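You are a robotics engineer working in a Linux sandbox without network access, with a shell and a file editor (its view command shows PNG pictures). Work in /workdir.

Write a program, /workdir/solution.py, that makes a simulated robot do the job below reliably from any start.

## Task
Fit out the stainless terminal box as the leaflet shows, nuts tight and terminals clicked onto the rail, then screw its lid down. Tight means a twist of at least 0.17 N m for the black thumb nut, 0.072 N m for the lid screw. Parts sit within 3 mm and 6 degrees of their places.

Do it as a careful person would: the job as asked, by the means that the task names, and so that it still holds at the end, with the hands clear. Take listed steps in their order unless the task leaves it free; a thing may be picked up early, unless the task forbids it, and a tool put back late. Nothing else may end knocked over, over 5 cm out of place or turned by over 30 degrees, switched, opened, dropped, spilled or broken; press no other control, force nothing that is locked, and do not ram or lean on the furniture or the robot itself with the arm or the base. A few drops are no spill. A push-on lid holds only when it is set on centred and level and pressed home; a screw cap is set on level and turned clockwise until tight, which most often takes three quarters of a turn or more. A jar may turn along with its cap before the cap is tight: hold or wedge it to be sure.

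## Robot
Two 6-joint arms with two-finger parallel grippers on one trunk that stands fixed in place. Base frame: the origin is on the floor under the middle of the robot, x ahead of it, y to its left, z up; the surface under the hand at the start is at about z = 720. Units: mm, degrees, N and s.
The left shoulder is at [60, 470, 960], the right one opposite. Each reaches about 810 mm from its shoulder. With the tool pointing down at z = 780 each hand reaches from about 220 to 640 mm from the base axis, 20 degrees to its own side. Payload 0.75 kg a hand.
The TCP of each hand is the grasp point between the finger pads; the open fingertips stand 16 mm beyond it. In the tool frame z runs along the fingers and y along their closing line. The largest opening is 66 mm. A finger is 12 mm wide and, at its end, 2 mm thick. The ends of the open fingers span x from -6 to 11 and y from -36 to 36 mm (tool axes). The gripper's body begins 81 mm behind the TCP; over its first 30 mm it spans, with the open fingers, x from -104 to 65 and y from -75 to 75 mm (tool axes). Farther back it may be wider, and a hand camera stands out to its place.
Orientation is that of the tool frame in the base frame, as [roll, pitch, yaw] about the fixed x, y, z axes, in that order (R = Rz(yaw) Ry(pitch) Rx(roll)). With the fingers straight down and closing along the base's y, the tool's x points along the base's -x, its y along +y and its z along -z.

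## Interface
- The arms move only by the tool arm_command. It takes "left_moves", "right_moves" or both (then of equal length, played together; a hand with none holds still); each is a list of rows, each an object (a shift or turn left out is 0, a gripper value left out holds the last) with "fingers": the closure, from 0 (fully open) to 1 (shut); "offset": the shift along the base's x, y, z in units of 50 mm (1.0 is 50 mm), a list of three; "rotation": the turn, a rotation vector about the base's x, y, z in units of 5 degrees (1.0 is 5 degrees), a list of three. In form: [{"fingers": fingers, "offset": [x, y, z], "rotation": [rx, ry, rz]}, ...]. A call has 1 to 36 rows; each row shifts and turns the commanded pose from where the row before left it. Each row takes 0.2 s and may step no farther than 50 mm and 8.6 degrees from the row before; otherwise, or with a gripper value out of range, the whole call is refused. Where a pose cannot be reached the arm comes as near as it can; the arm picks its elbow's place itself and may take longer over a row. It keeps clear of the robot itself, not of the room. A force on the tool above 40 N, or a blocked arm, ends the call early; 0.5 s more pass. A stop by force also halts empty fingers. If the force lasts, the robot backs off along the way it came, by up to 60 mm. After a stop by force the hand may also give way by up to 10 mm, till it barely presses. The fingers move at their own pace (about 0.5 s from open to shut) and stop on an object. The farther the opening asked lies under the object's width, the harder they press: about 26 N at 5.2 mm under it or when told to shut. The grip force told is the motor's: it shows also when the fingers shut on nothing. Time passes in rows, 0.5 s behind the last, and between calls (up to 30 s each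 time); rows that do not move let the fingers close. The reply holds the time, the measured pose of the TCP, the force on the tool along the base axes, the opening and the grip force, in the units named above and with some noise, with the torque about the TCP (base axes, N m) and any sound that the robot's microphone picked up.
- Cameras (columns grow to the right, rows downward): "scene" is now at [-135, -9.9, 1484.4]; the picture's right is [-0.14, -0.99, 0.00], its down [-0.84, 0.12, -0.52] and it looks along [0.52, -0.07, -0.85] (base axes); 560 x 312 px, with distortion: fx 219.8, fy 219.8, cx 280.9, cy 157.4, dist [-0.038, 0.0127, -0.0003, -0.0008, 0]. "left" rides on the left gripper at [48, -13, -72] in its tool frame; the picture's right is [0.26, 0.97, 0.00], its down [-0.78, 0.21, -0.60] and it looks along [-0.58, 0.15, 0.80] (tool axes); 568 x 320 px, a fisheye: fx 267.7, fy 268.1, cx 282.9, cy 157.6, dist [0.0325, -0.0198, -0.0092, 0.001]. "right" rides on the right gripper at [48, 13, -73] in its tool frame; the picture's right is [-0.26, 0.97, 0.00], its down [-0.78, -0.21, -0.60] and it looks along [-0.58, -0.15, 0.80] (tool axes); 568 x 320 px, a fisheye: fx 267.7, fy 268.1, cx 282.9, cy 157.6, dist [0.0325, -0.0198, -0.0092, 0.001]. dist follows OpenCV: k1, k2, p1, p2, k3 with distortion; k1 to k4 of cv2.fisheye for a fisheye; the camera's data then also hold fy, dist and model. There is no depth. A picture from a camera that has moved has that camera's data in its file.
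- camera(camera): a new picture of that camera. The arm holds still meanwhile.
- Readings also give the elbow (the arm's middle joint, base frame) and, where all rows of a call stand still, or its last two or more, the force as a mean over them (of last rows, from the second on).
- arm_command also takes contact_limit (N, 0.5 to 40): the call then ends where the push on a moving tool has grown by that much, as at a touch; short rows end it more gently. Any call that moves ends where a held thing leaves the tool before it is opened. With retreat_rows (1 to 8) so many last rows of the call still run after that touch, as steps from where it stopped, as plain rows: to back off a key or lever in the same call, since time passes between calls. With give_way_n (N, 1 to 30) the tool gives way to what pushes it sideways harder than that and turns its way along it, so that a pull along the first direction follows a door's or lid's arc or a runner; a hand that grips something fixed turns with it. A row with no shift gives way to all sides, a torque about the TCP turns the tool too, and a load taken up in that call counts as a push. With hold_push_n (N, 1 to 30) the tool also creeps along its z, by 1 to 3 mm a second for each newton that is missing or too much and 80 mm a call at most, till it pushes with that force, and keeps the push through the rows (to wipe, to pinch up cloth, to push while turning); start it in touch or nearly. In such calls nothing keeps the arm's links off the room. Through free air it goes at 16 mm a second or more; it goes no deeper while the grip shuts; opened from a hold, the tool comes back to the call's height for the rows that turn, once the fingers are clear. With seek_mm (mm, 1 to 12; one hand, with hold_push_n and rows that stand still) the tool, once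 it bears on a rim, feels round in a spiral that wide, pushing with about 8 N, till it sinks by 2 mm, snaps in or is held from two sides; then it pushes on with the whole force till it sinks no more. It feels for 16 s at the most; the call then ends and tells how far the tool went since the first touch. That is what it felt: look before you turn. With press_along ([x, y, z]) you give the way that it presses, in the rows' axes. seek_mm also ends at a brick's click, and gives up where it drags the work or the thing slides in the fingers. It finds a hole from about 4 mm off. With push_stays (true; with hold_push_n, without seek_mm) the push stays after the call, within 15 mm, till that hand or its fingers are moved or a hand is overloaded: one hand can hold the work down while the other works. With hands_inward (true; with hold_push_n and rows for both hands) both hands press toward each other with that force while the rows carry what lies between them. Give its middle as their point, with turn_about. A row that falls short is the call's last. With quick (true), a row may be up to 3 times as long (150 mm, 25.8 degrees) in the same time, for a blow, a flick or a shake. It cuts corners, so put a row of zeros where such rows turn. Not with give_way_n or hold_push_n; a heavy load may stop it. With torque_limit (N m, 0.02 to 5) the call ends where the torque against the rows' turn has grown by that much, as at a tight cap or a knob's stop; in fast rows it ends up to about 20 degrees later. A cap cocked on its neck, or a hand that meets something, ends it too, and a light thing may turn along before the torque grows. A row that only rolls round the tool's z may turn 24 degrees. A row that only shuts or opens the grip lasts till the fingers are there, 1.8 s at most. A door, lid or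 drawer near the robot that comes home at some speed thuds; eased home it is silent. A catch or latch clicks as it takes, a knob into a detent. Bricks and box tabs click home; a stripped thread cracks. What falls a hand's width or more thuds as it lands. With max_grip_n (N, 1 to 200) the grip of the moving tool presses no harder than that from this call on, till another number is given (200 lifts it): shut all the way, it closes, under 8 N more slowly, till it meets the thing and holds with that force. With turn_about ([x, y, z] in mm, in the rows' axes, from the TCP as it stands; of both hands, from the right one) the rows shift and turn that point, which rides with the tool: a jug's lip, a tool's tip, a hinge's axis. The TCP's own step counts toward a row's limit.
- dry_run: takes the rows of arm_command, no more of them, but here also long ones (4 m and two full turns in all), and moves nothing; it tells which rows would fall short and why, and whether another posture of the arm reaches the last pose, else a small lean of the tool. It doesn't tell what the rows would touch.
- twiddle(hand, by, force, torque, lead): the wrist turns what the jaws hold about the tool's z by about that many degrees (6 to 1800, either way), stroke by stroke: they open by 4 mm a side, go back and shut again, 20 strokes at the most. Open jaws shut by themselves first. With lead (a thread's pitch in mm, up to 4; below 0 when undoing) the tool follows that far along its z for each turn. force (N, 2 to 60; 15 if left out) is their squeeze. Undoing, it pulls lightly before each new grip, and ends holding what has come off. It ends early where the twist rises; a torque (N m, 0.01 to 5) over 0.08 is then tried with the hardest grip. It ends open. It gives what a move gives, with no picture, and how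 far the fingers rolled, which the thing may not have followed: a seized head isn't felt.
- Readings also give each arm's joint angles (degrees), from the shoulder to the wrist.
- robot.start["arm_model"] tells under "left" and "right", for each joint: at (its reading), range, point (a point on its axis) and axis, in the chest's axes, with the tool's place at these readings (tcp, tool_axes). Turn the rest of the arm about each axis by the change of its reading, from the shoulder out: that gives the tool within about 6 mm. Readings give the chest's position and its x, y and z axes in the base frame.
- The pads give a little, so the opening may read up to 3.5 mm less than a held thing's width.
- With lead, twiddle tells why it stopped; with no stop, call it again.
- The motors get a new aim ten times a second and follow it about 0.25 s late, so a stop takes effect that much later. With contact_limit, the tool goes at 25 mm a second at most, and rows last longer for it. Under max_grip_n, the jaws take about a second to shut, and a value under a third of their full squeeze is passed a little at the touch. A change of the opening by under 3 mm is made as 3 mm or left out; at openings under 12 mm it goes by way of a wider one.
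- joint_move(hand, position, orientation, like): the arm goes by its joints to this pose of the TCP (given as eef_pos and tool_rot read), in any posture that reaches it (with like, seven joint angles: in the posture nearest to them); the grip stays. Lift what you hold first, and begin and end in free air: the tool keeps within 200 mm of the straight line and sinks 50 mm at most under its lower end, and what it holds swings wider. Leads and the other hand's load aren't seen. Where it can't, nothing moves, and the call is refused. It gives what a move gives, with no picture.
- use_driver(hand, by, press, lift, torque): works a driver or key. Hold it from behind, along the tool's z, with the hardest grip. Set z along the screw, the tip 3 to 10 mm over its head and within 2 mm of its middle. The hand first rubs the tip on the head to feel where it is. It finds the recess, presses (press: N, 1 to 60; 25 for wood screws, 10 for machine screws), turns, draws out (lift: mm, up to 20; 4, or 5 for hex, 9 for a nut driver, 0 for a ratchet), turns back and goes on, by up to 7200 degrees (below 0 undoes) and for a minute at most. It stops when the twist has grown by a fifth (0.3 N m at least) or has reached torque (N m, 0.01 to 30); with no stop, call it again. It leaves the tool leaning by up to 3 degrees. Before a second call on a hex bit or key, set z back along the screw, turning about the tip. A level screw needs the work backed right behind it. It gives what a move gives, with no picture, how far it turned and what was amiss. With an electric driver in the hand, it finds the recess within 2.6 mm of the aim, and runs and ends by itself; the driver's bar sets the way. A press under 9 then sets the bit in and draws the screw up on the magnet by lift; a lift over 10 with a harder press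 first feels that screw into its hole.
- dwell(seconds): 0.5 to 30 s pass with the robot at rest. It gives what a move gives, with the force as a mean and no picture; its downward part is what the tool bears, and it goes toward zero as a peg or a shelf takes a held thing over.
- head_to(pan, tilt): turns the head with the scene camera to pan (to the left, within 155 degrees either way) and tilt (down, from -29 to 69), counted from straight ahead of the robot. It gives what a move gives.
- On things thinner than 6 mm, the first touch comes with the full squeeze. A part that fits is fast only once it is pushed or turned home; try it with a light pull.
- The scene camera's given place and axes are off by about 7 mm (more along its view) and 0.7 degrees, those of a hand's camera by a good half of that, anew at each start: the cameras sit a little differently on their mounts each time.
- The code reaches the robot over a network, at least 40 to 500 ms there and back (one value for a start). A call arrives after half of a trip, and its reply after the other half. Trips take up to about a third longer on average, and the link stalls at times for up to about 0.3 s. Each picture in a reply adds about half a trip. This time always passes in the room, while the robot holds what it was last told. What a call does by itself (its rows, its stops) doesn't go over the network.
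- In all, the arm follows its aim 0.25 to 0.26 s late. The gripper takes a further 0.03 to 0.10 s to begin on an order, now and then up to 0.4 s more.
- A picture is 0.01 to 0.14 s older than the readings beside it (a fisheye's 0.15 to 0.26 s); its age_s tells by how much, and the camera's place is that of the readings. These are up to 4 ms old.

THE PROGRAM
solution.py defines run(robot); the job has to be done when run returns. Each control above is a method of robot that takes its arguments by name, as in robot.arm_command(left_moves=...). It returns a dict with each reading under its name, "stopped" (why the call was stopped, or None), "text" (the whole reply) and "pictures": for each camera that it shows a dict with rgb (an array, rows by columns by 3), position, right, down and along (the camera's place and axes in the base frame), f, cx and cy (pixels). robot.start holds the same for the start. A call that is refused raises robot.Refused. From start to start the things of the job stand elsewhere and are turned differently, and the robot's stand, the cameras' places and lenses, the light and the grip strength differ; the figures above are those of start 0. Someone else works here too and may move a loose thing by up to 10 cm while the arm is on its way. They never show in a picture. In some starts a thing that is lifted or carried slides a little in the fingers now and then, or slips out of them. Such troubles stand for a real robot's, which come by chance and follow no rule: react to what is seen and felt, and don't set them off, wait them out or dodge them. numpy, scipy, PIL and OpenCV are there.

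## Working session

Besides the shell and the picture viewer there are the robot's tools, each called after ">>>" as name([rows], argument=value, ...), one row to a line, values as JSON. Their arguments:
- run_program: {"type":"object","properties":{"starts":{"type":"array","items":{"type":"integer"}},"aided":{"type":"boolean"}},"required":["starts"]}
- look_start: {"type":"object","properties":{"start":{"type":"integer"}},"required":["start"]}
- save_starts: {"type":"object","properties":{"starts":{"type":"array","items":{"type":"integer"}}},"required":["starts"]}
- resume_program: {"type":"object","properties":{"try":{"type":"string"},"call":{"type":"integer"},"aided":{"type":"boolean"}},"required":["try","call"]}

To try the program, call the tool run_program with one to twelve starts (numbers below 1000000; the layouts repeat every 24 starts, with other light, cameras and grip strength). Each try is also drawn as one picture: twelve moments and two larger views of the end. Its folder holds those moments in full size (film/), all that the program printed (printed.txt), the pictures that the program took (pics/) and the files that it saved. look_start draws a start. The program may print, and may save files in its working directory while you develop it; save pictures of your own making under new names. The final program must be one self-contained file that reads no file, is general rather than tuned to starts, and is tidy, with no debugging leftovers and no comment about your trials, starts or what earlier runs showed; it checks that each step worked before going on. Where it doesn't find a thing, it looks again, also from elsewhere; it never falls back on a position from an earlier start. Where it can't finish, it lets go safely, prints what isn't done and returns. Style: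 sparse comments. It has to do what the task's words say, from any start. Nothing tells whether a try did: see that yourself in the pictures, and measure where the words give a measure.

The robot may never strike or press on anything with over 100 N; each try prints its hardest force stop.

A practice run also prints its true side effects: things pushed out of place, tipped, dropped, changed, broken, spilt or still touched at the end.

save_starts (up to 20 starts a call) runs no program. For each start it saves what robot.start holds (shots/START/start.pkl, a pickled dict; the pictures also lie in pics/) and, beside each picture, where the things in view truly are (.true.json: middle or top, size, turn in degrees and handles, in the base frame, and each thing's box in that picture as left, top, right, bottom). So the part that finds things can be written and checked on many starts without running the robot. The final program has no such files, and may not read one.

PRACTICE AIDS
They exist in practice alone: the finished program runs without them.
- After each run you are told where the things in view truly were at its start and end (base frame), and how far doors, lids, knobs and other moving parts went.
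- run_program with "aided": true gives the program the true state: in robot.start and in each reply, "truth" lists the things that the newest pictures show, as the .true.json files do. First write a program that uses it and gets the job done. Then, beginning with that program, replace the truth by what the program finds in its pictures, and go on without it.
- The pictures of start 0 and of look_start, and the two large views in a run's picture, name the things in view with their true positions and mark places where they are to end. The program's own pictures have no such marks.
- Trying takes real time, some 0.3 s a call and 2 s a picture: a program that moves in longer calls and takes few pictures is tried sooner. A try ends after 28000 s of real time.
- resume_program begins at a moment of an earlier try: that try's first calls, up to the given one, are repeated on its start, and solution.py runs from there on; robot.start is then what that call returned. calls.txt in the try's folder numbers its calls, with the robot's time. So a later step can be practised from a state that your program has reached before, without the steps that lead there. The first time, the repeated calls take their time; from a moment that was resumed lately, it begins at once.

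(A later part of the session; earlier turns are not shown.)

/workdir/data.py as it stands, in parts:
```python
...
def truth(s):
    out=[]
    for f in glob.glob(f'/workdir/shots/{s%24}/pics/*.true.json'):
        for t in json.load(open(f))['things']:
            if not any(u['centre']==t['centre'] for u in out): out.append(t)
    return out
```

```bash
cd /workdir && cat src/d_belief.py src/e_arm.py
```

```text
# ---------------------------------------------------------------- where things are, and how surely

def lever(r):
    """Carries a nudge over to a point that lies r farther on the same body."""
    A = np.eye(6)
    A[:3, 3:] = np.radians(np.cross(np.eye(3), r)).T
    return A


def both(R):
    return np.kron(np.eye(2), R)


def spread(*sigma):
    """Covariance of a nudge from (shift, turn) or from all six deviations."""
    return np.diag(np.repeat(sigma, 6 // len(sigma)).astype(float) ** 2)


class Belief:
    """A Kalman filter over the errors of all frames: arms, cameras and parts."""

    def __init__(self):
        self.P, self.frames = np.zeros((0, 0)), []

    def add(self, frame):
        self.frames.append(frame)
        self.P = np.pad(self.P, (0, 6))
        return slice(len(self.P) - 6, len(self.P))

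    def observe(self, H, information, z):
        PH = self.P @ H.T
        gain = PH @ np.linalg.solve(np.eye(6) + information @ H @ PH, information)
        self.P -= gain @ PH.T
        self.P = (self.P + self.P.T) / 2
        step = gain @ z
        for frame in self.frames:
            frame.correct(step[frame.slot])


class Frame:
    """A pose in its parent's frame; its error is a nudge in the parent's axes."""

    def __init__(self, belief, parent=None, local=np.eye(4), doubt=spread(0, 0)):
        self.belief, self.slot = belief, belief.add(self)
        self.reset(parent, local, doubt)

    def reset(self, parent, local, doubt):
        self.parent, self.local = parent, local
        P = self.belief.P
        P[self.slot] = P[:, self.slot] = 0
        P[self.slot, self.slot] = doubt

    def loosen(self, doubt):
        self.belief.P[self.slot, self.slot] += doubt

    def correct(self, step):
        self.local = nudge(self.local, step)

    def freedom(self):
        return np.eye(6)

    def pose(self):
        return self.local if self.parent is None else self.parent.pose() @ self.local

    def jacobian(self):
        if self.parent is None:
            return np.zeros((6, len(self.belief.P)))
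        T = self.parent.pose()
        J = lever(T[:3, :3] @ self.local[:3, 3]) @ self.parent.jacobian()
        J[:, self.slot] += both(T[:3, :3]) @ self.freedom()
        return J

    def against(self, other):
        """Jacobian of this frame's nudge relative to another frame, in base axes."""
        return self.jacobian() - lever(self.pose()[:3, 3] - other.pose()[:3, 3]) @ other.jacobian()

    def within(self, other):
        return inv(other.pose()) @ self.pose()

    def attach(self, parent, doubt):
        A = both(parent.pose()[:3, :3]).T @ self.against(parent)
        P = self.belief.P
        rows = A @ P
        self.parent, self.local = parent, self.within(parent)
        P[self.slot], P[:, self.slot] = rows, rows.T
        P[self.slot, self.slot] = rows @ A.T + doubt

    def pin(self, local, *sigma):
        """Takes in that the frame has this local pose, so exactly along each axis."""
        H = np.zeros((6, len(self.belief.P)))
        H[:, self.slot] = np.eye(6)
        self.belief.observe(H, np.linalg.inv(spread(*sigma)), gap(local, self.local))


class Thing(Frame):
    """A part; it has no parent while its place is unknown."""

    def __init__(self, belief, kind, colour):
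        super().__init__(belief)
        self.kind, self.model, self.colour = kind, kind.model, colour
        self.fitted = False
        self.shades, self.votes = [], 0.0

    def __str__(self):
        return f"{self.colour} terminal" if self.kind is TERMINAL else self.kind.name

    def middle(self):
        return apply(self.pose(), self.model.middle)

    def forget(self):
        self.reset(None, np.eye(4), spread(0, 0))
        self.fitted, self.votes = False, 0.0


# ---------------------------------------------------------------- one arm

class Trouble(Exception):
    """A step did not go as it should."""


def finger_solids():
    tip = [(-1.2, 0, 15.3), (8.9, 0, 15.3), (8.9, 1, 15.3), (-1.2, 1, 15.3)]
    waist = [(-17.2, 4.3, -30), (17.7, 4.3, -30), (17.7, 22, -30), (-12, 22, -30)]
    root = [(-24.5, 7, -55), (-22, 30, -56), (21, 8, -75), (23, 29, -78), (-22, 9.5, -76), (-22, 30, -76)]
    knuckle = [(17.5 + 9 * np.cos(a), y, -48.7 + 9 * np.sin(a)) for a in np.radians([-60, -20, 20, 60, 100]) for y in (4.5, 30)]
    flank = 0.45 * np.array(tip[2]) + 0.55 * np.array(waist[2])
    return [(np.array(tip + waist + [flank]), [(0, 1), (0, 4), (2, 8)]), (np.array(waist + root + knuckle), [])]


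@lru_cache(maxsize=8)
def finger_model(width):
    return Model([Solid((P + (0, width / 2, 0)) * (1, side, 1), edges) for P, edges in finger_solids() for side in SIGNS], step=1)


def camera_pose(picture):
    u, _, v = np.linalg.svd(np.c_[picture["right"], picture["down"], picture["along"]])
    return pose(picture["position"], u @ v)


class Joints(Frame):
    """The chain of joints; its errors are the offsets of their readings."""

    def __init__(self, belief, base):
        super().__init__(belief, base, doubt=spread(1.5, 0.6, 0.6, 3, 2.5, 3))
        self.q, self.offset = np.zeros(6), np.zeros(6)

    def set(self, q):
        self.q, self.local = q, forward(q + self.offset)

    def correct(self, step):
        self.offset = self.offset + step
        self.set(self.q)

    def freedom(self):
        return joint_jacobian(self.q + self.offset)


class Arm:
    """Drives soft joints with friction: a joint stays put until its aim has left a band round it."""

    SAG = np.array([0, 0.14, 0.13, 0.7, 0.43, 0])
    BAND = np.array([0.2, 0.65, 0.42, 0.15, 0.14, 0.3])
    STIFFNESS = np.array([0.5, 2.2, 2.4, 0.35, 0.65, 0.2])
    SLACK = spread(0.3, 0.07)

    def __init__(self, robot, belief, world, side):
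        self.robot, self.side = robot, side
        start, left = robot.start, side == "left"
        model = start["arm_model"][side]
        chest = np.array(start["chest position"])
        self.shoulder = chest + model["point"][1]
        self.signs = np.array([-1, 1, 1, -1, 1, -1]) if left else np.ones(6)
        self.home = np.array([35 if left else -35, -25, 105, 0, 85, 0.0])
        picture = start["pictures"][side]
        self.nominal_mount = inv(pose(chest + model["tcp"], np.transpose(model["tool_axes"]))) @ camera_pose(picture)
        self.base = Frame(belief, world, pose(self.shoulder), spread(2.5, 0.35))
        self.joints = Joints(belief, self.base)
        self.tool = Frame(belief, self.joints, doubt=self.SLACK)
        self.camera = Frame(belief, self.tool, self.nominal_mount, spread(2.7, 0.45))
        self.held, self.load = None, 0.0
        self.lag = np.c_[np.zeros(6), self.BAND]
        self.lag_doubt = np.array([np.diag([0.15, 0.3 * b]) ** 2 for b in self.BAND])
        self.read(start)
        self.aim = self.q + self.sag(self.q)
        self.opening, self.anchored = 66.0, False

    @property
    def q(self):
        return self.joints.q

    def pose(self):
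        return self.tool.pose()

    def poses(self, q):
        return self.base.pose() @ forward(q + self.joints.offset) @ self.tool.local

    def solve(self, T):
        return backward(inv(self.base.pose()) @ T @ inv(self.tool.local)) - self.joints.offset

    def read(self, reply):
        side = self.side
        R = Rotation.from_euler("xyz", reply[side + "_tool_rot"], degrees=True).as_matrix()
        q = np.delete(reply[side + "_joint angles"], 2) * self.signs
        self.moved(refine(q, pose(reply[side + "_eef_pos"] - self.shoulder, R), (0.04, 0.03)))
        self.reply, self.width = reply, reply[side + "_gripper_width"]

    def moved(self, q):
        """The part of the tool's error that no offset explains changes with the posture."""
        keep = np.exp(-np.abs(q - self.q).max() / 40)
        P, slot = self.tool.belief.P, self.tool.slot
        P[slot] *= keep
        P[:, slot] *= keep
        self.tool.loosen((1 - keep ** 2) * self.SLACK)
        self.tool.local = nudge(np.eye(4), keep * gap(self.tool.local, np.eye(4)))
        self.joints.set(q)

    def picture(self):
        picture = self.robot.camera(camera=self.side)["pictures"][self.side]
        self.moved(refine(self.q, shift(*-self.shoulder) @ camera_pose(picture) @ inv(self.nominal_mount), (0.04, 0.01)))
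        return picture

    def torques(self, q, force, point):
        """Joint torques (N m) with which the tool puts out a force at a point of its own frame."""
        T, axes, points = chain(q)
        return np.cross(axes, apply(T, point) - points) @ force / 1000

    def sag(self, q):
        T, axes, points = chain(q)
        masses = [(1, 0.8, 0.3 * points[1] + 0.7 * points[2]), (2, 0.74, 0.45 * points[2] + 0.55 * points[3]),
                  (4, 0.3, apply(T, (0, 0, -150))), (5, 0.6, apply(T, (-24, 0, -100)))]
        weight = sum(m * np.cross(axes, c - points)[:, 2] * (np.arange(6) <= j) for j, m, c in masses) * 9.81e-3
        return self.SAG * weight + self.lag[:, 0] + self.torques(q, 9.81 * self.load * EZ, TIP) / self.STIFFNESS

    def closure(self):
        return float(np.clip(1 - self.opening / 66, 0, 1))

    def rows(self, aims):
        rows, last = [], self.aim
        for aim in aims:
            for n in range(1, 60):
                T = forward(np.linspace(last, aim, n + 1))
                steps = np.array([gap(b, a) for a, b in zip(T, T[1:])])
                if (np.linalg.norm(steps.reshape(-1, 2, 3), axis=2) < (49, 8.4)).all():
                    break
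            rows += [{"offset": (d[:3] / 50).tolist(), "rotation": (d[3:] / 5).tolist(), "fingers": self.closure()} for d in steps]
            last = aim
        return rows

    def send(self, aims, **options):
        aims = np.array(aims)
        if not np.isfinite(aims).all():
            raise Trouble("a pose is out of reach")
        aims[:, 2] = np.maximum(aims[:, 2], CRANK + 6)
        rows = self.rows(aims)
        for i in range(0, len(rows), 36):
            reply = self.robot.arm_command(**{self.side + "_moves": rows[i:i + 36]}, **options)
            self.read(reply)
            if reply["stopped"] or "now the measured one" in reply["text"]:
                self.aim, self.anchored = self.q, False
                raise Trouble(reply["stopped"] or "the arm fell short")
        self.aim = aims[-1]

    def follow(self, path, rest=0, push=None, learn=True):
        """Leads the joints along a path; push is the force to put out at its end."""
        start = last = self.q
        aims, way = [], np.zeros(6)
        for q in path:
            way = np.sign(q - last) * (np.abs(q - last) > 0.03)
            aims.append(q + self.sag(q) + way * self.lag[:, 1])
            last = q
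        if push is not None:
            aims.append(aims[-1] + self.torques(last, push, TIP) / self.STIFFNESS)
        self.send(aims + aims[-1:] * rest)
        self.lag_doubt[:, 0, 0] += min(0.25, 0.03 + 0.005 * np.abs(self.q - start).max()) ** 2
        if learn and push is None:
            self.learn(way * (way * (self.q - start) > 0.04), way)

    def learn(self, went, way):
        """Sag and friction of each joint, from how far it came to rest behind its aim."""
        behind = self.aim - self.q - self.sag(self.q)
        for j in range(6):
            h = np.array([1.0, way[j] or np.sign(behind[j])])
            miss = behind[j] - h[1] * self.lag[j, 1]
            if went[j] or miss * h[1] > 0:
                P = self.lag_doubt[j]
                gain = P @ h / (h @ P @ h + 0.09 ** 2)
                self.lag[j] += gain * np.clip(miss, -1.5, 1.5)
                self.lag_doubt[j] = P - np.outer(gain, h @ P) + np.diag([0, 0.01 ** 2])
        self.lag[:, 1] = np.clip(self.lag[:, 1], 0.4 * self.BAND, 2 * self.BAND)

    def anchor(self):
        """In free air, makes the robot's commanded pose the one that is reckoned with here."""
        aim = self.q + self.sag(self.q)
        T = forward(aim)
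        try:
            self.read(self.robot.joint_move(hand=self.side, position=(T[:3, 3] + self.shoulder).tolist(),
                                            orientation=Rotation.from_matrix(T[:3, :3]).as_euler("xyz", degrees=True).tolist()))
        except self.robot.Refused:
            return
        self.aim, self.anchored = aim, True

    def straight(self, T, step=14.0):
        """Joint path along a straight line, eased at both ends."""
        here = self.pose()
        d = gap(T, here)
        n = int(max(np.linalg.norm(d[:3]) / step, np.linalg.norm(d[3:]) / 6)) + 1
        n += n > 1
        return self.solve(np.array([nudge(here, d * f) for f in (1 - np.cos(np.arange(1, n + 1) * np.pi / n)) / 2]))

    def line(self, T, step=14.0, **options):
        self.follow(self.straight(T, step), **options)

    def settle(self, T, across=0.5, height=1.5, angle=1.0, point=TIP, tries=5):
        """Corrects the pose by the readings; the wrist alone does it where it can, as it steps finest."""
        weight = 1 / np.array([across, across, height, *np.broadcast_to(angle, 3)])
        for attempt in range(tries + 1):
            here = self.pose()
            miss = gap(T @ pose(point), here @ pose(point)) * weight
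            if np.abs(miss).max() < 1 or attempt == tries:
                return np.abs(miss).max() < 1
            J = lever(here[:3, :3] @ point) @ both(self.base.pose()[:3, :3]) @ self.joints.freedom() * weight[:, None]
            choices = []
            for free in ([3, 4, 5], [0, 3, 4, 5], [1, 3, 4, 5], [1, 2, 3, 4, 5], list(range(6))):
                A, step = J[:, free], np.zeros(6)
                step[free] = np.linalg.solve(A.T @ A + 0.05 * np.eye(len(free)), A.T @ miss)
                choices.append((np.sum((miss - J @ step) ** 2) + np.sum((0.07 * A) ** 2), step))
            self.follow([self.q + min(choices, key=lambda c: c[0])[1]])

    def jaws(self, opening, **options):
        self.opening = opening
        self.send([self.aim], **options)

    def heard(self, sound):
        return sound in self.reply["text"].lower()
```

```bash
cd /workdir && cat src/f_see.py
```

```text
# ---------------------------------------------------------------- pictures

CHROMA = {"plain": (0.39, 0.0), "green": (-0.35, -0.6), "blue": (-0.1, 0.53), "red": (1.4, -0.07), "orange": (1.03, -0.9)}


def smooth(image, sigma):
    return cv2.GaussianBlur(image.astype(np.float32), (0, 0), sigma)


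def grow(mask, radius):
    return cv2.dilate(mask.astype(np.uint8), cv2.getStructuringElement(cv2.MORPH_ELLIPSE, (2 * radius + 1,) * 2)) > 0


class View:
    """A picture with the frame of its camera; screens are the (model, frame) pairs of the robot in it."""

    def __init__(self, picture, eye, screens=()):
        self.rgb, self.eye, self.screens = np.asarray(picture["rgb"]), eye, list(screens)
        self.f = np.array([picture["f"], picture.get("fy", picture["f"])])
        self.c = np.array([picture["cx"], picture["cy"]])
        self.fisheye = picture.get("model") == "fisheye"
        k = np.asarray(picture.get("dist", np.zeros(5)), float)
        self.bend = np.r_[(k[:4] if self.fisheye else k[[0, 1, 4]])[::-1], 1]
        self.size = np.array(self.rgb.shape[1::-1])
        self.image = smooth(self.rgb, 0.6)
        self.noise = 1.5 * np.median(np.linalg.norm(np.diff(self.image[::4], axis=1), axis=2))

    def pixels(self, Q):
        """Where points of the camera's frame fall."""
        r = np.hypot(Q[..., 0], Q[..., 1]) + 1e-9
        t = np.minimum(np.arctan2(r, Q[..., 2]), 1.25 if self.fisheye else 1.05)
        t = t if self.fisheye else np.tan(t)
        return Q[..., :2] * (t * np.polyval(self.bend, t * t) / r)[..., None] * self.f + self.c

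    def project(self, W):
        return self.pixels(apply(inv(self.eye.pose()), W))

    def rays(self, U):
        x = (U - self.c) / self.f
        t = d = np.linalg.norm(x, axis=-1, keepdims=True) + 1e-9
        for _ in range(5):
            t = d / np.polyval(self.bend, t * t)
        t = t if self.fisheye else np.arctan(t)
        return np.concatenate([np.sin(t) * x / d, np.cos(t)], -1) @ self.eye.pose()[:3, :3].T

    def on_level(self, U, z):
        eye, rays = self.eye.pose()[:3, 3], self.rays(U)
        return eye + rays * (z - eye[2]) / np.minimum(rays[..., 2:], -0.05)

    def inside(self, U, margin=3):
        ok = ((U > margin) & (U < self.size - 1 - margin)).all(-1)
        return ok & (np.linalg.norm((U - self.c) / self.f, axis=-1) < 1.02) if self.fisheye else ok

    def distance(self, point):
        return np.linalg.norm(point - self.eye.pose()[:3, 3])

    def faces(self, thing):
        Q = apply(inv(self.eye.pose()), thing.middle())
        reach = thing.model.radius / np.linalg.norm(Q)
        return reach > 0.7 or (Q[2] > 0 and self.inside(self.pixels(Q), -1.2 * reach * self.f[0]) if reach < 0.2
                               else self.inside(self.project(apply(thing.pose(), thing.model.corners))).any())

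    def silhouette(self, model, T, corner=(0, 0), size=None, zoom=1):
        mask = np.zeros((self.size if size is None else size)[::-1] * zoom, np.uint8)
        M = inv(self.eye.pose()) @ T
        for solid in model.solids:
            Q = apply(M, solid.points)
            if model.radius > 40:
                Q = ((Q[:, None] + Q) / 2).reshape(-1, 3)
            Q = Q[Q[:, 2] > 0]
            if len(Q) > 2:
                U = (self.pixels(Q) - corner + 0.5) * zoom - 0.5
                cv2.fillConvexPoly(mask, cv2.convexHull(np.round(U * 16).astype(np.int32)), 255, cv2.LINE_8, 4)
        return cv2.resize(mask, None, fx=1 / zoom, fy=1 / zoom, interpolation=cv2.INTER_AREA).astype(np.float32) / 255

    @cached_property
    def grid(self):
        return np.stack(np.meshgrid(*map(np.arange, self.size)), -1).astype(np.float32)

    @cached_property
    def blind(self):
        return grow(sum((self.silhouette(m, f.pose()) for m, f in self.screens), ~self.inside(self.grid, 0)) > 0, 3)

    @cached_property
    def tones(self):
        """Log red/green, blue/green and brightness against the mat nearby, and the mat itself."""
        log = np.log(self.image + 4)
        tones = np.dstack([log[..., 0] - log[..., 1], log[..., 2] - log[..., 1], log[..., 1]])
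        mat = (np.abs(tones[..., 0] + 0.44) < 0.24) & (np.abs(tones[..., 1] - 0.03) < 0.24) & (self.image[..., 1] > 45)
        mat = ~grow(~mat, 2)
        usual = np.median(tones[mat], axis=0) if mat.sum() > 200 else np.array([-0.41, 0.01, 4.9])
        small = cv2.resize(np.dstack([(tones - usual) * mat[..., None], mat]).astype(np.float32), None, fx=0.25, fy=0.25, interpolation=cv2.INTER_AREA)
        near = cv2.resize(smooth(small, 7), tuple(self.size))
        return (tones - usual - near[..., :3] / (near[..., 3:] + 0.02)).astype(np.float32), mat

    def evidence(self, colour):
        """How much each pixel looks like a part of this colour, from 0 to 1."""
        u, v, light = np.moveaxis(self.tones[0], 2, 0)
        a, b = CHROMA.get(colour, CHROMA["plain"])
        share, off = (u * a + v * b) / (a * a + b * b), np.abs(u * b - v * a) / np.hypot(a, b)
        found = np.clip(2.5 * share - (0.45 if colour == "steel" else 0.75), 0, 1) * (share < 2) * np.clip(2 - off / (0.11 + 0.14 * np.hypot(a, b)), 0, 1)
        return np.maximum(found, (light < -1.2) & (colour not in CHROMA)).astype(np.float32)

    @cached_property
    def edge_maps(self):
        """For eight directions of the normal: how clearly an edge runs through each pixel."""
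        gx, gy = (cv2.Sobel(self.image, -1, *d) / 8 for d in ((1, 0), (0, 1)))
        xx, xy, yy = (gx * gx).sum(2), (gx * gy).sum(2), (gy * gy).sum(2)
        across = [np.sqrt(np.abs(xx * np.cos(a) ** 2 + xy * np.sin(2 * a) + yy * np.sin(a) ** 2)) for a in np.arange(8) * np.pi / 8]
        return np.array([np.maximum(across[i] - across[i - 4], 0) / (across[i] + 5 + self.noise) for i in range(8)], np.float32)

    def nearest_edges(self, U, normals, window):
        """Offset and strength of the likeliest edge along each normal."""
        s = np.arange(-np.ceil(window.max()) - 1, np.ceil(window.max()) + 1.1, 0.5)
        X = U[:, None] + s[:, None] * normals[:, None]
        along = normals[:, None, ::-1] * (1, -1)
        profile = sum(cv2.remap(self.image, (X + k * along).astype(np.float32), None, cv2.INTER_CUBIC, borderMode=cv2.BORDER_REPLICATE)
                      for k in (-0.8, 0, 0.8)) / 3
        slope = np.linalg.norm(profile[:, 2:] - profile[:, :-2], axis=2)
        left, mid, right, s = slope[:, :-2], slope[:, 1:-1], slope[:, 2:], s[2:-2]
        score = np.minimum(mid, 20 + 0.1 * mid) * (mid >= left) * (mid > right) * np.exp(-(s / window[:, None]) ** 2) * (np.abs(s) <= window[:, None])
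        at = np.arange(len(U)), score.argmax(1)
        fine = 0.25 * (left[at] - right[at]) / np.minimum(left[at] - 2 * mid[at] + right[at], -1e-6)
        return s[at[1]] + np.clip(fine, -0.3, 0.3), mid[at] * (score[at] > 0)


# ---------------------------------------------------------------- fitting a part's edges

def edge_points(view, model, T, screens, most=500):
    """Points of the model's edges that the camera sees, with their directions and outward senses."""
    eye = view.eye.pose()[:3, 3]
    I = inv(T)
    own = apply(I, eye)
    limb, axis = model.limbs(own)
    P, D = np.r_[model.P, limb], np.r_[model.T, axis]
    slack = np.r_[np.full(len(model.P), 0.25), np.full(len(limb), 3.0)]
    U, normals = view_normals(view, T, P, D)
    sight = P - own
    reach = np.linalg.norm(sight, axis=1)
    k = np.flatnonzero(view.inside(U) & (np.abs((sight * D).sum(1)) < 0.96 * reach))
    k = k[model.entry(own, sight[k]) > 1 - slack[k] / reach[k]]
    k = k[np.unique(np.c_[U[k] // 2, np.arctan2(*normals[k].T) % np.pi * 2 // 1], axis=0, return_index=True)[1]]
    k = k[::len(k) // (2 * most) + 1]
    sides = [view.rays(U[k] + s * normals[k]) for s in (0.5, -0.5, 2.5, -2.5)]
    clear = np.ones(len(k), bool)
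    for other, frame in screens:
        J = inv(frame.pose())
        for rays in sides[2:]:
            clear &= other.entry(apply(J, eye), rays @ J[:3, :3].T) > reach[k] - 1.5
    ahead, behind = (np.isfinite(model.entry(own, rays @ I[:3, :3].T)) for rays in sides[:2])
    outward = behind.astype(float) - ahead
    return P[k][clear], D[k][clear], outward[clear]


def view_normals(view, T, P, D):
    M = inv(view.eye.pose()) @ T
    U = view.pixels(apply(M, P))
    return U, unit(view.pixels(apply(M, P + 0.1 * D)) - U)[:, ::-1] * (-1, 1)


def pixel_jacobian(view, T, P):
    """Pixels per nudge of the part, for each point: n x 2 x 6."""
    W = apply(T, P)
    moved = view.project(W + 0.01 * np.eye(4, 3)[:, None])
    G = np.moveaxis(moved[:3] - moved[3], 0, 2) / 0.01
    return np.concatenate([G, np.radians(np.cross((W - T[:3, 3])[:, None], G))], 2)


def rough_fits(view, T, P, D, doubt, budget=12000, keep=3):
    """The nudges, out of a grid over the doubt, that best lay the points on edges."""
    P, D = P[::len(P) // 110 + 1], D[::len(P) // 110 + 1]
    root = np.linalg.cholesky(doubt + 1e-9 * np.eye(6))
    _, size, modes = np.linalg.svd(pixel_jacobian(view, T, P).reshape(-1, 6) @ root / np.sqrt(len(P)), full_matrices=False)
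    step = next(s for s in 1.5 * 1.15 ** np.arange(60) if np.prod(2 * (3.2 * size // s) + 1) < budget)
    counts = (3.2 * size // step).astype(int)
    grid = np.stack(np.meshgrid(*[np.arange(-n, n + 1) for n in counts], indexing="ij"), -1).reshape(-1, 6)
    weird = ((grid * step / size) ** 2).sum(1)
    grid, weird = grid[weird < 14], weird[weird < 14]
    nudges = (grid * step / size) @ modes @ root.T
    I = inv(view.eye.pose())
    R = I[:3, :3] @ Rotation.from_rotvec(nudges[:, 3:], degrees=True).as_matrix() @ T[:3, :3]
    U = view.pixels((P @ np.swapaxes(R, 1, 2) + apply(I, T[:3, 3] + nudges[:, :3])[:, None]).astype(np.float32))
    U = np.clip(U.round().astype(np.int32), 0, view.size - 1)
    normals = view_normals(view, T, P, D)[1]
    facing = np.round(np.arctan2(normals[:, 1], normals[:, 0]) * 8 / np.pi).astype(int) % 8
    maps = view.edge_maps
    if step > 2.2:
        maps = np.array([cv2.dilate(m, np.ones((2 * int(step / 2.2) + 1,) * 2, np.uint8)) for m in maps])
    score = maps[facing, U[..., 1], U[..., 0]].mean(1) - 0.004 * weird
    found = []
    for _ in range(keep):
        best = score.argmax()
        if np.isfinite(score[best]):
            found.append(nudges[best])
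            score[np.abs(grid - grid[best]).max(1) < 2] = -np.inf
    return found, step


class Fit:
    """A pose of a model laid on the edges of a picture, starting from T nudged by d."""

    def __init__(self, view, T, points, doubt, d=np.zeros(6), first=3.0):
        P, D, outward = points
        prior = np.zeros((7, 7))
        prior[:6, :6], prior[6, 6] = np.linalg.inv(doubt + 1e-6 * np.eye(6)), 1 / 0.2 ** 2
        x = np.r_[d, 0.0]
        for window in [w for w in (7.0, 4.5, 3.0, 2.0) if w < first * 1.3] + [1.5, 1.5]:
            now = nudge(T, x[:6])
            U, normals = view_normals(view, now, P, D)
            offset, strength = view.nearest_edges(U, normals, np.full(len(P), window))
            J = np.c_[np.einsum("ni,nij->nj", normals, pixel_jacobian(view, now, P)), outward]
            seen = offset + J[:, :6] @ x[:6]
            trust = np.clip((strength - 1 - view.noise) / 16, 0, 1)
            for _ in range(3):
                miss = seen - J @ x
                weight = trust / (1 + (miss / (0.25 * window)) ** 2) / (0.35 * window) ** 2
                information, pull = J.T @ (J * weight[:, None]), J.T @ (weight * seen)
                x = np.linalg.solve(information + prior, pull)
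        good = np.clip(3 * trust, 0, 1) * (np.abs(seen - J @ x) < 0.7)
        self.quality = np.average(good, weights=0.4 + np.abs(outward))
        self.d, self.pose, self.oddness = x[:6], nudge(T, x[:6]), x @ prior @ x
        share = information[:6, 6] / (information[6, 6] + prior[6, 6])
        self.information = information[:6, :6] - np.outer(share, information[6, :6]) + 1e-6 * np.eye(6)
        self.z = np.linalg.solve(self.information, pull[:6] - share * pull[6])


def track(view, frame, model, screens, least=0.5, search=True, budget=12000):
    """Corrects the belief by the model's edges; None where too little of it is in sight."""
    T, H = frame.pose(), frame.against(view.eye)
    doubt = H @ frame.belief.P @ H.T
    points = edge_points(view, model, T, screens)
    if len(points[0]) < 16:
        return None
    J = pixel_jacobian(view, T, points[0])
    blur = np.sqrt(np.einsum("nij,jk,nik->", J, doubt, J) / len(J))
    if blur < 1.0 or not search:
        fits = [Fit(view, T, points, doubt, first=min(3.0, 1.2 + 2 * blur))]
    else:
        nudges, step = rough_fits(view, T, *points[:2], doubt, budget)
        fits = []
        for d in nudges:
            points = edge_points(view, model, nudge(T, d), screens) if blur > 2.5 else points
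            if len(points[0]) >= 16:
                fits.append(Fit(view, T, points, doubt, d, step))
    fit = max(fits, key=lambda f: f.quality - 0.004 * f.oddness, default=None)
    if fit is None or fit.quality < least or fit.oddness > 30:
        return False
    sight = apply(T, model.middle) - view.eye.pose()[:3, 3]
    far = np.linalg.norm(sight)
    noise = spread(0.05 + 0.0007 * far, 0.05 + 0.06 * far / model.radius)
    noise[:3, :3] += 0.003 ** 2 * np.outer(sight, sight)
    frame.belief.observe(H, np.linalg.solve(np.eye(6) + fit.information @ noise, fit.information), fit.z)
    return True


# ---------------------------------------------------------------- finding a part by its colour and outline

class Patch:
    """The evidence for one colour round a place in a picture."""

    def __init__(self, view, evidence, hidden, centre, half):
        self.view, self.size, self.corner = view, np.array([2 * half + 1] * 2), np.round(centre).astype(int) - half
        move = np.array([[1, 0, -self.corner[0]], [0, 1, -self.corner[1]]], np.float32)
        self.open = cv2.warpAffine((~hidden).astype(np.float32), move, tuple(self.size))
        self.evidence = cv2.warpAffine(evidence, move, tuple(self.size)) * self.open

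    def match(self, model, T, slide=0):
        """How well the silhouette fits, at the best of small shifts, and that shift."""
        shape = self.view.silhouette(model, T, self.corner + slide, self.size - 2 * slide, 3 if self.size[0] < 90 else 1)
        area = shape.sum() + 1e-6
        rim = grow(shape > 0.3, int(2 + np.sqrt(area) / 9)) - shape
        if slide:
            hit, spill, seen = (cv2.matchTemplate(a, b, cv2.TM_CCORR) for a, b in ((self.evidence, shape), (self.evidence, rim), (self.open, shape)))
        else:
            hit, spill, seen = (np.atleast_2d((a * b).sum()) for a, b in ((self.evidence, shape), (self.evidence, rim), (self.open, shape)))
        score = hit / (np.maximum(seen, 0.75 * area) + np.maximum(spill, 0) + 0.1 * (area - seen))
        at = np.unravel_index(score.argmax(), score.shape)
        return score[at], np.array(at[::-1]) - slide


def recognise(view, kind, evidence, hidden, centre, area, level=TABLE):
    """Score and pose of the resting part that best explains the blob at a pixel."""
    model = kind.model
    span = model.radius * view.f[0] / view.distance(view.on_level(centre, level + model.middle[2])) * (1.15 if view.fisheye else 1.4)
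    slide = int(3 + 0.35 * span)
    patch = Patch(view, evidence, hidden, centre, int(1.15 * span) + slide + 3)
    tried = []
    for n, rest in enumerate(kind.rests):
        z = level + apply(rest, model.middle)[2]
        place = view.on_level(centre, z)
        upright = abs(rest[2, 2]) > 0.99
        yaws = np.arange(0, 360 / len(kind.twins) if upright else 360, 12)[:1 if upright and kind.twins is ANY_TURN else None]
        for yaw in yaws:
            T = shift(place[0], place[1], level) @ spin(z=yaw) @ rest
            if yaw == 0 and area < 0.3 * view.silhouette(model, T, patch.corner, patch.size).sum():
                break
            score, moved = patch.match(model, T, slide)
            tried.append((score - 0.04 * min(n, 1), shift(*view.on_level(centre + moved, z) - place) @ T))
            if yaw == 60 and max(t[0] for t in tried[-6:]) < 0.35 and kind.model.radius < 40:
                break
    best = (0.0, None)
    for score, T in sorted(tried, key=lambda t: -t[0])[:4]:
        points = edge_points(view, model, T, view.screens)
        if score > 0.45 and len(points[0]) >= 12:
            fit = Fit(view, T, points, spread(4, 4, 0.3, 0.3, 0.3, 8))
            better = patch.match(model, fit.pose)[0]
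            total = (0.75 * max(better, score - 0.03) + 0.25 * fit.quality) - 0.03 * (abs(abs(T[2, 2]) - abs(kind.rests[0][2, 2])) > 0.5)
            best = max(best, (total, fit.pose if better > score - 0.08 else T), key=lambda b: b[0])
    return best


def blobs(evidence, hidden, least):
    """Middle and area of each patch of evidence, the largest first."""
    mask = cv2.morphologyEx(((evidence > 0.5) & ~hidden).astype(np.uint8), cv2.MORPH_CLOSE, np.ones((3, 3), np.uint8))
    _, labels, stats, middles = cv2.connectedComponentsWithStats(mask)
    order = [i for i in np.argsort(-stats[:, 4]) if i and stats[i, 4] >= least]
    return [(middles[i], labels == i) for i in order[:25]]
```

```bash
cd /workdir && cat src/g_scene.py dev.py data.py s1.py s2.py ed.py mont.py; cat solution.py
```

```text
# ---------------------------------------------------------------- the bench and all that is on it

class Bench:
    """What is known of the work: keeps the things' poses up with the pictures."""

    def __init__(self, robot):
        self.robot, self.belief = robot, Belief()
        self.world = Frame(self.belief)
        self.arms = [Arm(robot, self.belief, self.world, side) for side in ("right", "left")]

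        def make(kind, colour, count=1):
            return [Thing(self.belief, kind, colour) for _ in range(count)]

        (self.box,), (self.leaflet,) = make(BOX, "steel"), make(LEAFLET, "pale")
        (self.plate,), (self.rail,), (self.lid,) = make(PLATE, "orange"), make(RAIL, "steel"), make(LID, "steel")
        (self.strip,), (self.stand,) = make(STRIP, "pale"), make(STAND, "pale")
        self.terminals = [Thing(self.belief, TERMINAL, colour) for colour in ROW]
        self.nuts, self.entries, self.screws = make(NUT, "black", 2), make(ENTRY, "black", 2), make(SCREW, "steel", 6)
        self.fixtures = [self.box, self.leaflet, self.stand, self.strip]
        self.parts = [self.plate, self.lid, self.rail] + self.terminals + self.entries + self.nuts + self.screws
        self.things = self.fixtures + self.parts

    def known(self):
        return [t for t in self.things if t.parent is not None]

    def screens(self, view, thing):
        return view.screens + [(t.model, t) for t in self.known() if t is not thing and view.faces(t)]

    def look(self, arm, first=(), find=False):
        """Takes a picture with a hand's camera; tells for each thing in sight whether it was where expected."""
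        view = View(arm.picture(), arm.camera, [(finger_model(round(arm.width, 1)), arm.tool)])
        view.q, view.arm = arm.q, arm
        return self.study(view, first, find)

    def study(self, view, first=(), find=False):
        self.view = view
        fingers, tool = view.screens[0]
        if view.arm.held is None and view.arm.width > 25:
            track(view, tool, fingers, [], 0.6)
        things = [t for t in self.known() if t is not self.leaflet and view.faces(t) and view.distance(t.middle()) < 420 + t.model.radius]
        seen = {}
        for thing in sorted(things, key=lambda t: (t not in first, view.distance(t.middle()) / t.model.radius))[:None if find else 8]:
            seen[thing] = self.follow(view, thing)
        if find:
            self.discover(view)
        return seen

    def follow(self, view, thing):
        loose = thing.parent is self.world and thing in self.parts
        screens = self.screens(view, thing)
        if loose:
            thing.loosen(spread(0.1, 0.1, 0, 0, 0, 3 / thing.model.radius))
        elif thing in (self.strip, self.stand):
            thing.loosen(spread(0.7, 0.7, 0.2, 0, 0, 0.3))
        found = track(view, thing, thing.model, screens, 0.42 if thing.colour == "steel" else 0.55)
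        if loose:
            score = self.likeness(view, thing)
            if score is not None and score < (0.45 if found else 0.6):
                thing.forget()
                return False
            if found:
                self.inspect(view, thing)
        return found

    def hidden(self, view, but=None):
        masks = [view.silhouette(t.model, t.pose()) for t in self.known() if t is not but and view.faces(t)]
        return view.blind | grow(sum(masks, np.zeros(view.blind.shape)) > 0, 2)

    def likeness(self, view, thing):
        """How well the thing's colour fills its silhouette; None where much of it is hidden."""
        shape = view.silhouette(thing.model, thing.pose()) > 0.5
        shown = shape & ~view.blind
        for other in self.known():
            if other is not thing and view.faces(other) and view.distance(other.middle()) < view.distance(thing.middle()) + other.model.radius:
                shown &= view.silhouette(other.model, other.pose()) == 0
        if shown.sum() < max(25, 0.6 * shape.sum()) or not view.inside(view.project(thing.middle())):
            return None
        return view.evidence(thing.colour)[shown].mean() + (0.2 if thing.colour == "steel" else 0)

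    def shade(self, view, model, T):
        shape = ~grow(view.silhouette(model, T) < 0.5, 1) & ~view.blind
        return np.percentile(view.tones[0][..., 2][shape], 65) if shape.any() else 0.0

    def inspect(self, view, thing):
        """Gathers what the outline does not tell: grey or white, and which end is which."""
        if thing.colour in ("grey", "white"):
            thing.shades.append(self.shade(view, thing.model, thing.pose()))
        if thing.kind.spot:
            point, channel = thing.kind.spot
            U = view.project(apply(thing.pose(), [point, apply(spin(z=180), point)]))
            if view.inside(U).all() and not view.blind[tuple(U.round().astype(int).T[::-1])].any():
                here, there = (cv2.getRectSubPix(view.tones[0][..., channel].copy(), (3, 3), tuple(u)).min() for u in U)
                thing.votes += (there - here) * 300 / view.distance(thing.middle())
                if thing.votes < 0:
                    thing.local, thing.votes = thing.local @ spin(z=180), -thing.votes

    def on_mat(self, view):
        mask = np.zeros(view.blind.shape, np.uint8)
        if view.tones[1].any():
            cv2.fillConvexPoly(mask, cv2.convexHull(cv2.findNonZero(view.tones[1].astype(np.uint8))), 1)
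        return mask > 0

    def discover(self, view, among=None, reach=520):
        """Looks for the things whose place is unknown."""
        hidden, mat = self.hidden(view), self.on_mat(view)
        for colour in ("orange", "green", "blue", "red", "steel"):
            evidence = {c: view.evidence(c) for c in ((colour, "black") if colour == "steel" else (colour,))}
            for _ in range(2):
                found = False
                for centre, blob in blobs(evidence[colour] * mat, hidden, 14):
                    missing = {(t.kind, t.colour): t for t in reversed(among or self.parts) if t.parent is None
                               and (t.colour == colour or colour == "steel" and t.colour in ("grey", "white", "black"))}
                    if missing and view.distance(view.on_level(centre, TABLE)) < reach and (blob & ~hidden).sum() > 0.6 * blob.sum():
                        thing = self.name_blob(view, missing, evidence, hidden, centre, blob)
                        if thing:
                            found, hidden = True, self.hidden(view)
                if not found:
                    break

    def name_blob(self, view, missing, evidence, hidden, centre, blob):
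        light = np.percentile(view.tones[0][..., 2][blob], 60)
        scale = view.f[0] / view.distance(view.on_level(centre, TABLE))
        best = (0.0, None, None)
        for kind in dict.fromkeys(k for k, _ in missing):
            size = blob.sum() / (kind.model.radius * scale) ** 2
            dark = kind in (NUT, ENTRY)
            if size < 0.12 or size > 7 or (dark and light > -0.4) or (kind is TERMINAL and light < -0.55 and "steel" in evidence):
                continue
            seeds = [centre]
            if size > 2.6 and kind.model.radius < 40 or not blob[tuple(centre.round().astype(int)[::-1])]:
                seeds.append(np.array(cv2.minMaxLoc(cv2.distanceTransform(blob.astype(np.uint8), cv2.DIST_L2, 3))[3], float))
            proof = evidence["black" if "black" in evidence and kind in (NUT, ENTRY, TERMINAL) else next(iter(evidence))]
            for seed in seeds:
                score, T = recognise(view, kind, proof, hidden, seed, blob.sum())
                best = max(best, (score + (0.07 if kind is SCREW else 0), T, kind), key=lambda b: b[0])
        score, T, kind = best
        if score < 0.7:
            return None
        options = [t for (k, _), t in missing.items() if k is kind]
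        white = kind is TERMINAL and self.shade(view, kind.model, T) > 0.36
        thing = max(options, key=lambda t: (t.colour == "white") == white)
        self.settle(view, thing, T)
        return thing

    def settle(self, view, thing, T):
        """Enters a thing that rests on the table about at T."""
        thing.reset(view.eye, inv(view.eye.pose()) @ T, spread(0, 0))
        thing.attach(self.world, spread(3, 3, 20, 5, 5, 5))
        thing.pin(thing.local, 1e3, 1e3, 0.15, 0.2, 0.2, 1e3)
        thing.shades = []
        if track(view, thing, thing.model, self.screens(view, thing), 0.4, search=False):
            self.inspect(view, thing)

    def overview(self, picture, widen=1.0):
        """Finds the large things in a picture from the head: the box, its neighbours, then the loose ones."""
        view = View(picture, Frame(self.belief, self.world, camera_pose(picture), spread(5, 0.6)))
        blank = View({**picture, "rgb": cv2.morphologyEx(view.rgb, cv2.MORPH_CLOSE, np.ones((13, 13), np.uint8))}, view.eye)
        areas = [(self.box, (480, 0), -90, (55, 60, 3)), (self.leaflet, (220, 0), 0, (28, 45, 6)),
                 (self.strip, (80, -265), -90, (10, 10, 2)), (self.stand, (0, -385), 0, (10, 10, 2))]
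        for thing, place, yaw, size in areas:
            if thing.parent is None and (thing is self.box or self.box.parent):
                x, y = np.add(place, 0 if thing is self.box else self.box.pose()[:2, 3])
                a, b, c = np.multiply(size, widen)
                thing.reset(self.world, shift(x, y, TABLE) @ spin(z=yaw), spread(a, b, 0.1, 0.05, 0.05, c))
                if not track(blank if thing is self.leaflet else view, thing, thing.model, self.screens(view, thing), 0.35, budget=40000):
                    thing.forget()
                elif thing in (self.strip, self.stand):
                    thing.loosen(spread(6, 6, 0, 0, 0, 2))
        self.discover(view, self.parts[:3], 2000)
        return view
import pickle,time
from data import *
def draw(view,bench,z=2,flip=True):
    im=cv2.resize(view.rgb[...,::-1],None,fx=z,fy=z,interpolation=cv2.INTER_CUBIC)
    items=[(t.model,t,bench.screens(view,t)) for t in bench.known() if view.faces(t)]+[(m,f,[]) for m,f in view.screens[:1]]
    for m,f,sc in items:
        P,D,o=edge_points(view,m,f.pose(),sc)
        for u,s in zip(view.project(apply(f.pose(),P)),o): cv2.circle(im,tuple(np.round(((u+.5)*z-.5)*16).astype(int)),8,(0,0,255) if s else (0,255,255),-1,cv2.LINE_AA,4)
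    return np.ascontiguousarray(im[::-1,::-1]) if view.fisheye and flip else im
class Fake:
    def __init__(s,n): s.start=pickle.load(open(f'/workdir/shots/{n}/start.pkl','rb'))
    def camera(s,camera): return {'pictures':{camera:s.next}}
def feed(b,arm,p):
    b.robot.next=p; arm.moved(backward(shift(*-arm.shoulder)@camera_pose(p)@inv(arm.nominal_mount)))
NAME={'mounting plate':'mounting plate','terminal rail':'rail','cable entry':'cable entry','stainless lid':'lid','black thumb nut':'thumb nut','fuse terminal':'red terminal','end stop':'white terminal','stainless case':'box'}
def compare(b,tr):
    out=[]
    for t in tr:
        n=NAME.get(t['name'],t['name']); c=[u for u in b.known() if str(u)==n]
        if not c: out.append(f'MISS {n}{t["centre"]}'); continue
        u=min(c,key=lambda u:np.linalg.norm(u.middle()-t['centre'])); d=np.linalg.norm((u.middle()-t['centre']))
        if d>5: out.append(f'{n}{t["centre"]} off {d:.0f}')
    return out
import job
FITS=[]
_obs=job.Fit.__init__
def _fit(s,view,T,points,*a,**k):
    _obs(s,view,T,points,*a,**k); FITS.append((s.quality,s.oddness,len(points[0]),s.d))
job.Fit.__init__=_fit
_track=job.track
TRACKS=[]
def _tr(view,frame,model,*a,**k):
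    FITS.clear(); r=_track(view,frame,model,*a,**k)
    if FITS:
        f=max(FITS,key=lambda f:f[0]-.004*f[1]); TRACKS.append(f"{str(frame)[:5] if hasattr(frame,'kind') else 'fing'}{'' if r else '!'} {f[0]:.2f}/{f[1]:.0f}/{f[2]}")
    FITS.clear(); return r
job.track=_tr
def tracks():
    s=' '.join(TRACKS); TRACKS.clear(); return s
from job import *
import json,glob
np.set_printoptions(precision=2,suppress=True,linewidth=200)
def load(f):
    p=json.load(open(f[:-4]+'.json')); p={k:np.array(v) if isinstance(v,list) else v for k,v in p.items()}; p['rgb']=np.ascontiguousarray(cv2.imread(f)[...,::-1]); return p
def shots(s,c,run='009'): return [load(f) for f in sorted(glob.glob(f'/workdir/runs/{run}_start{s}/pics/*{c}.png'))]
def truth(s):
    out=[]
    for f in glob.glob(f'/workdir/shots/{s%24}/pics/*.true.json'):
        for t in json.load(open(f))['things']:
            if not any(u['centre']==t['centre'] for u in out): out.append(t)
    return out
from dev import *
from mont import mont,lab
import sys
ims=[]
for s in map(int,sys.argv[1:]):
    b=Bench(Fake(s)); t=time.time(); v=b.overview(shots(s,'scene')[-1])
    print(s,round(time.time()-t,1),[(str(u)[:5],*u.middle()[:2].round().astype(int).tolist()) for u in b.known() if u.colour],'missing',[str(u) for u in b.fixtures+b.parts[:3] if u.parent is None])
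    ims.append(lab(draw(v,b)[60:480,200:940].copy(),s))
mont(ims[:6],2)
from dev import *
from mont import mont,lab
import sys
for s in map(int,sys.argv[1:]):
    ims=[]
    b=Bench(Fake(s)); t=time.time(); b.overview(shots(s,'scene')[-1])
    for arm in b.arms:
        for p in shots(s,arm.side)[1:]:
            feed(b,arm,p); t1=time.time(); seen=b.look(arm,[b.box],True)
            if len(sys.argv)==2: print(round(time.time()-t1,1),tracks()[:260],len(b.known())); ims.append(draw(b.view,b,1))
    print(s,round(time.time()-t,1),'missing',[str(u) for u in b.things if u.parent is None],compare(b,truth(s)),np.array([np.mean(t.shades) for t in b.terminals if t.shades]),b.leaflet.pose()[:2,3].round())
if ims: mont(ims[:12],3)
def sub(f,*pairs):
    f='/workdir/'+f; s=open(f).read()
    for a,b in zip(pairs[::2],pairs[1::2]):
        assert s.count(a)==1,(f,s.count(a),a); s=s.replace(a,b)
    open(f,'w').write(s)
def cut(f,a,b,new):
    f='/workdir/'+f; s=open(f).read(); assert s.count(a)==1,(f,s.count(a),a); i=s.index(a); j=s.index(b,i+1) if b else len(s)
    open(f,'w').write(s[:i]+new+s[j:])
import sys,pickle,cv2,numpy as np
def pics(log): return [(i,c,p) for i,(n,k,o) in enumerate(log) for c,p in o.get('pictures',{}).items()]
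def mont(ims,cols,fn='v/a.png'):
    ims=list(ims)
    while len(ims)%cols: ims.append(np.zeros_like(ims[0]))
    cv2.imwrite(fn,np.vstack([np.hstack(ims[i:i+cols]) for i in range(0,len(ims),cols)]))
def bgr(p,flip=True):
    a=p['rgb'][...,::-1]
    return np.ascontiguousarray(a[::-1,::-1] if flip else a)
def lab(im,t):
    cv2.putText(im,str(t),(3,16),0,.55,(0,255,255),1,cv2.LINE_AA); return im
import sys,os,pickle; sys.path.insert(0,'/workdir')
from job import *
SH={'left':np.array([60,470,960.]),'right':np.array([60,-470,960.])}
SG={'left':np.array([-1,1,1,-1,1,-1.]),'right':np.ones(6)}
H=('left','right')
def run(robot):
    n=int(os.getcwd().split('start')[-1]); rng=np.random.default_rng(n)
    rec=[('start',None,robot.start)]; aim={}
    def meas(o,h):
        T=pose(o[h+'_eef_pos']-SH[h],Rotation.from_euler('xyz',o[h+'_tool_rot'],degrees=True).as_matrix())
        return refine(np.array(o[h+'_joint angles'])[[0,1,3,4,5,6]]*SG[h],T,(.04,.03))
    def Q(h,p,yaw=0,pitch=0,roll=0):
        return backward(pose(np.array(p)-SH[h],turn([0,0,yaw])@turn([0,-pitch,0])@turn([roll,0,0])@np.diag([-1.,1,-1])))
    def go(tag,goal,zeros=0,**k):
        n=1
        while True:
            rows={}
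            for h,q in goal.items():
                T=forward(np.linspace(aim[h],q,n+1)); rows[h]=np.array([gap(b,a) for a,b in zip(T,T[1:])]+[np.zeros(6)]*zeros)
            if all(np.linalg.norm(r[:,:3],axis=1).max()<49 and np.linalg.norm(r[:,3:],axis=1).max()<8.4 for r in rows.values()): break
            n+=1
        for i in range(0,n+zeros,36):
            o=robot.arm_command(**{h+'_moves':[{'offset':(d[:3]/50).tolist(),'rotation':(d[3:]/5).tolist()} for d in r[i:i+36]] for h,r in rows.items()},**k)
        aim.update(goal); rec.append((tag,dict(aim),o))
        if o['stopped']: print(tag,o['stopped'])
    def pic(c): rec.append(('pic',dict(aim),robot.camera(camera=c)))
    for h in H:
        T=forward(meas(robot.start,h)); T[2,3]=1060-960; aim[h]=backward(T)
        robot.joint_move(hand=h,position=(T[:3,3]+SH[h]).tolist(),orientation=Rotation.from_matrix(T[:3,:3]).as_euler('xyz',degrees=True).tolist())
    park={h:np.array([s*35,-25,105,0,85,0.]) for h,s in zip(H,(1,-1))}
    go('park',park,2); rec.append(('head',dict(aim),robot.head_to(pan=0,tilt=52))); pic('scene')
    for h,V in (('right',[(400,-150,0,-10),(420,-150,60,0),(300,-300,0,-15),(300,-520,0,-15),(500,-330,0,-10),(520,-520,0,0),(520,-130,30,15),(300,-60,60,-10)]),
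                ('left',[(400,130,0,-10),(420,130,-60,0),(300,300,0,-15),(500,300,0,0),(520,130,-30,15),(300,80,-60,-10)])):
        for x,y,yaw,pitch in V:
            go('view',{h:Q(h,(x,y,1005),yaw,pitch)},2); pic(h)
        go('park',{h:park[h]})
    for i in range(14):
        g={}
        for h,s in zip(H,(1,-1)):
            while True:
                q=np.array([s*rng.uniform(10,50),rng.uniform(-20,66),rng.uniform(20,110) if i%2 else rng.uniform(17,40),rng.uniform(-80,80),rng.uniform(15,118),rng.uniform(-120,120)])
                if forward(np.linspace(aim[h],q,20))[:,2,3].min()+960>970: break
            g[h]=q
        go('big',g); go('wait',g)
        for j in range(3):
            go('small',{h:aim[h]+rng.choice([-1,1],6)*rng.uniform(1.5,3,6)*[1,1,.7,.5,.5,1] for h in H})
        go('wait',dict(aim))
    pickle.dump(rec,open('rec.pkl','wb')); print('time',rec[-1][2]['time'])
```

>>> look_start(start=0)

```text
time: 0.0
left_eef_pos: [344.8, 77.5, 1015.2]
left_tool_rot: [179.0, -0.8, 179.8]
left_ft_force: [-0.3, 0.7, 1.1]
left_torque: [0.02, 0.0, 0.0]
left_gripper_width: 66.1
left_grip_force: 0.0
left_joint angles: [54.0, 27.2, 0.0, 59.9, 0.1, 94.2, 53.8]
left_elbow: [171.9, 316.0, 1200.0]
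right_eef_pos: [353.7, -222.7, 1029.8]
right_tool_rot: [-179.2, -0.8, -180.0]
right_ft_force: [-0.4, 0.3, 0.2]
right_torque: [0.0, 0.04, -0.02]
right_gripper_width: 66.1
right_grip_force: 0.2
right_joint angles: [40.1, 5.6, 0.0, 88.8, 0.0, 86.7, 40.0]
right_elbow: [127.9, -413.0, 1253.1]
chest position: [-0.0, 0.0, 960.1]
chest axes: [[1.0, 0.0, 0.0], [0.0, 1.0, 0.0], [0.0, 0.0, 1.0]]
head pan, tilt: [-7.8, 58.4]
pictures: runs/010_start0/pics/000_scene.png, runs/010_start0/pics/000_right.png, runs/010_start0/pics/000_left.png
```

```bash
cd /workdir && ls runs runs/005_start0 v; python -c "
from data import *
for t in truth(0): print({k:v for k,v in t.items() if k!='box'})
"
```

```text
runs:
003_start1
004_start0
005_start0
006_start0
006_start1
006_start2
007_start0
007_start7
008_start0
009_start0
009_start1
009_start10
009_start11
009_start2
009_start3
009_start4
009_start5
009_start6
009_start7
009_start8
009_start9
010_start0

runs/005_start0:
calls.txt
film
film.png
log.pkl
pics
printed.txt
solution.py

v:
a.png
b.png
c.png
g0.png
g1.png
g2.png
{'name': 'mounting plate', 'centre': [332.0, 290.0, 730.0], 'size': [188.0, 100.0, 21.0], 'yaw': -96.0, 'tilt': 0, 'foot_top_z': [720.0, 741.0]}
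{'name': 'terminal rail', 'centre': [292.0, -21.0, 737.0], 'size': [184.0, 35.0, 34.0], 'yaw': -120.0, 'tilt': 0, 'foot_top_z': [720.0, 754.0]}
{'name': 'cable entry', 'centre': [613.0, 12.0, 737.0], 'size': [38.0, 27.0, 34.0], 'yaw': 84.0, 'tilt': 0, 'foot_top_z': [720.0, 754.0]}
{'name': 'cable entry', 'centre': [597.0, -160.0, 737.0], 'size': [38.0, 27.0, 34.0], 'yaw': -101.0, 'tilt': 0, 'foot_top_z': [720.0, 754.0]}
{'name': 'stainless lid', 'centre': [546.0, 254.0, 738.0], 'size': [248.0, 158.0, 37.0], 'yaw': -92.0, 'tilt': 0, 'foot_top_z': [720.0, 757.0]}
{'name': 'black thumb nut', 'centre': [231.0, -281.0, 734.0], 'size': [24.0, 24.0, 28.0], 'yaw': 161.0, 'tilt': 0, 'foot_top_z': [720.0, 748.0]}
{'name': 'black thumb nut', 'centre': [469.0, -269.0, 734.0], 'size': [24.0, 24.0, 28.0], 'yaw': -42.0, 'tilt': 0, 'foot_top_z': [720.0, 748.0]}
{'name': 'green terminal', 'centre': [439.0, -349.0, 726.0], 'size': [12.0, 48.0, 33.0], 'yaw': 27.0, 'tilt': 90, 'foot_top_z': [720.0, 732.0]}
{'name': 'grey terminal', 'centre': [281.0, -165.0, 726.0], 'size': [12.0, 48.0, 33.0], 'yaw': 86.0, 'tilt': 90, 'foot_top_z': [720.0, 732.0]}
{'name': 'grey terminal', 'centre': [299.0, -256.0, 726.0], 'size': [12.0, 48.0, 33.0], 'yaw': -145.0, 'tilt': 90, 'foot_top_z': [720.0, 732.0]}
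{'name': 'grey terminal', 'centre': [212.0, -548.0, 726.0], 'size': [12.0, 48.0, 33.0], 'yaw': -169.0, 'tilt': 90, 'foot_top_z': [720.0, 732.0]}
{'name': 'blue terminal', 'centre': [380.0, -258.0, 726.0], 'size': [12.0, 48.0, 33.0], 'yaw': 166.0, 'tilt': 90, 'foot_top_z': [720.0, 732.0]}
{'name': 'blue terminal', 'centre': [325.0, -349.0, 726.0], 'size': [12.0, 48.0, 33.0], 'yaw': -151.0, 'tilt': 90, 'foot_top_z': [720.0, 732.0]}
{'name': 'fuse terminal', 'centre': [488.0, -517.0, 726.0], 'size': [12.0, 48.0, 33.0], 'yaw': -72.0, 'tilt': 90, 'foot_top_z': [720.0, 732.0]}
{'name': 'green terminal', 'centre': [343.0, -435.0, 726.0], 'size': [12.0, 48.0, 33.0], 'yaw': 135.0, 'tilt': 90, 'foot_top_z': [720.0, 732.0]}
{'name': 'end stop', 'centre': [283.0, -523.0, 726.0], 'size': [12.0, 48.0, 33.0], 'yaw': 142.0, 'tilt': 90, 'foot_top_z': [720.0, 732.0]}
```

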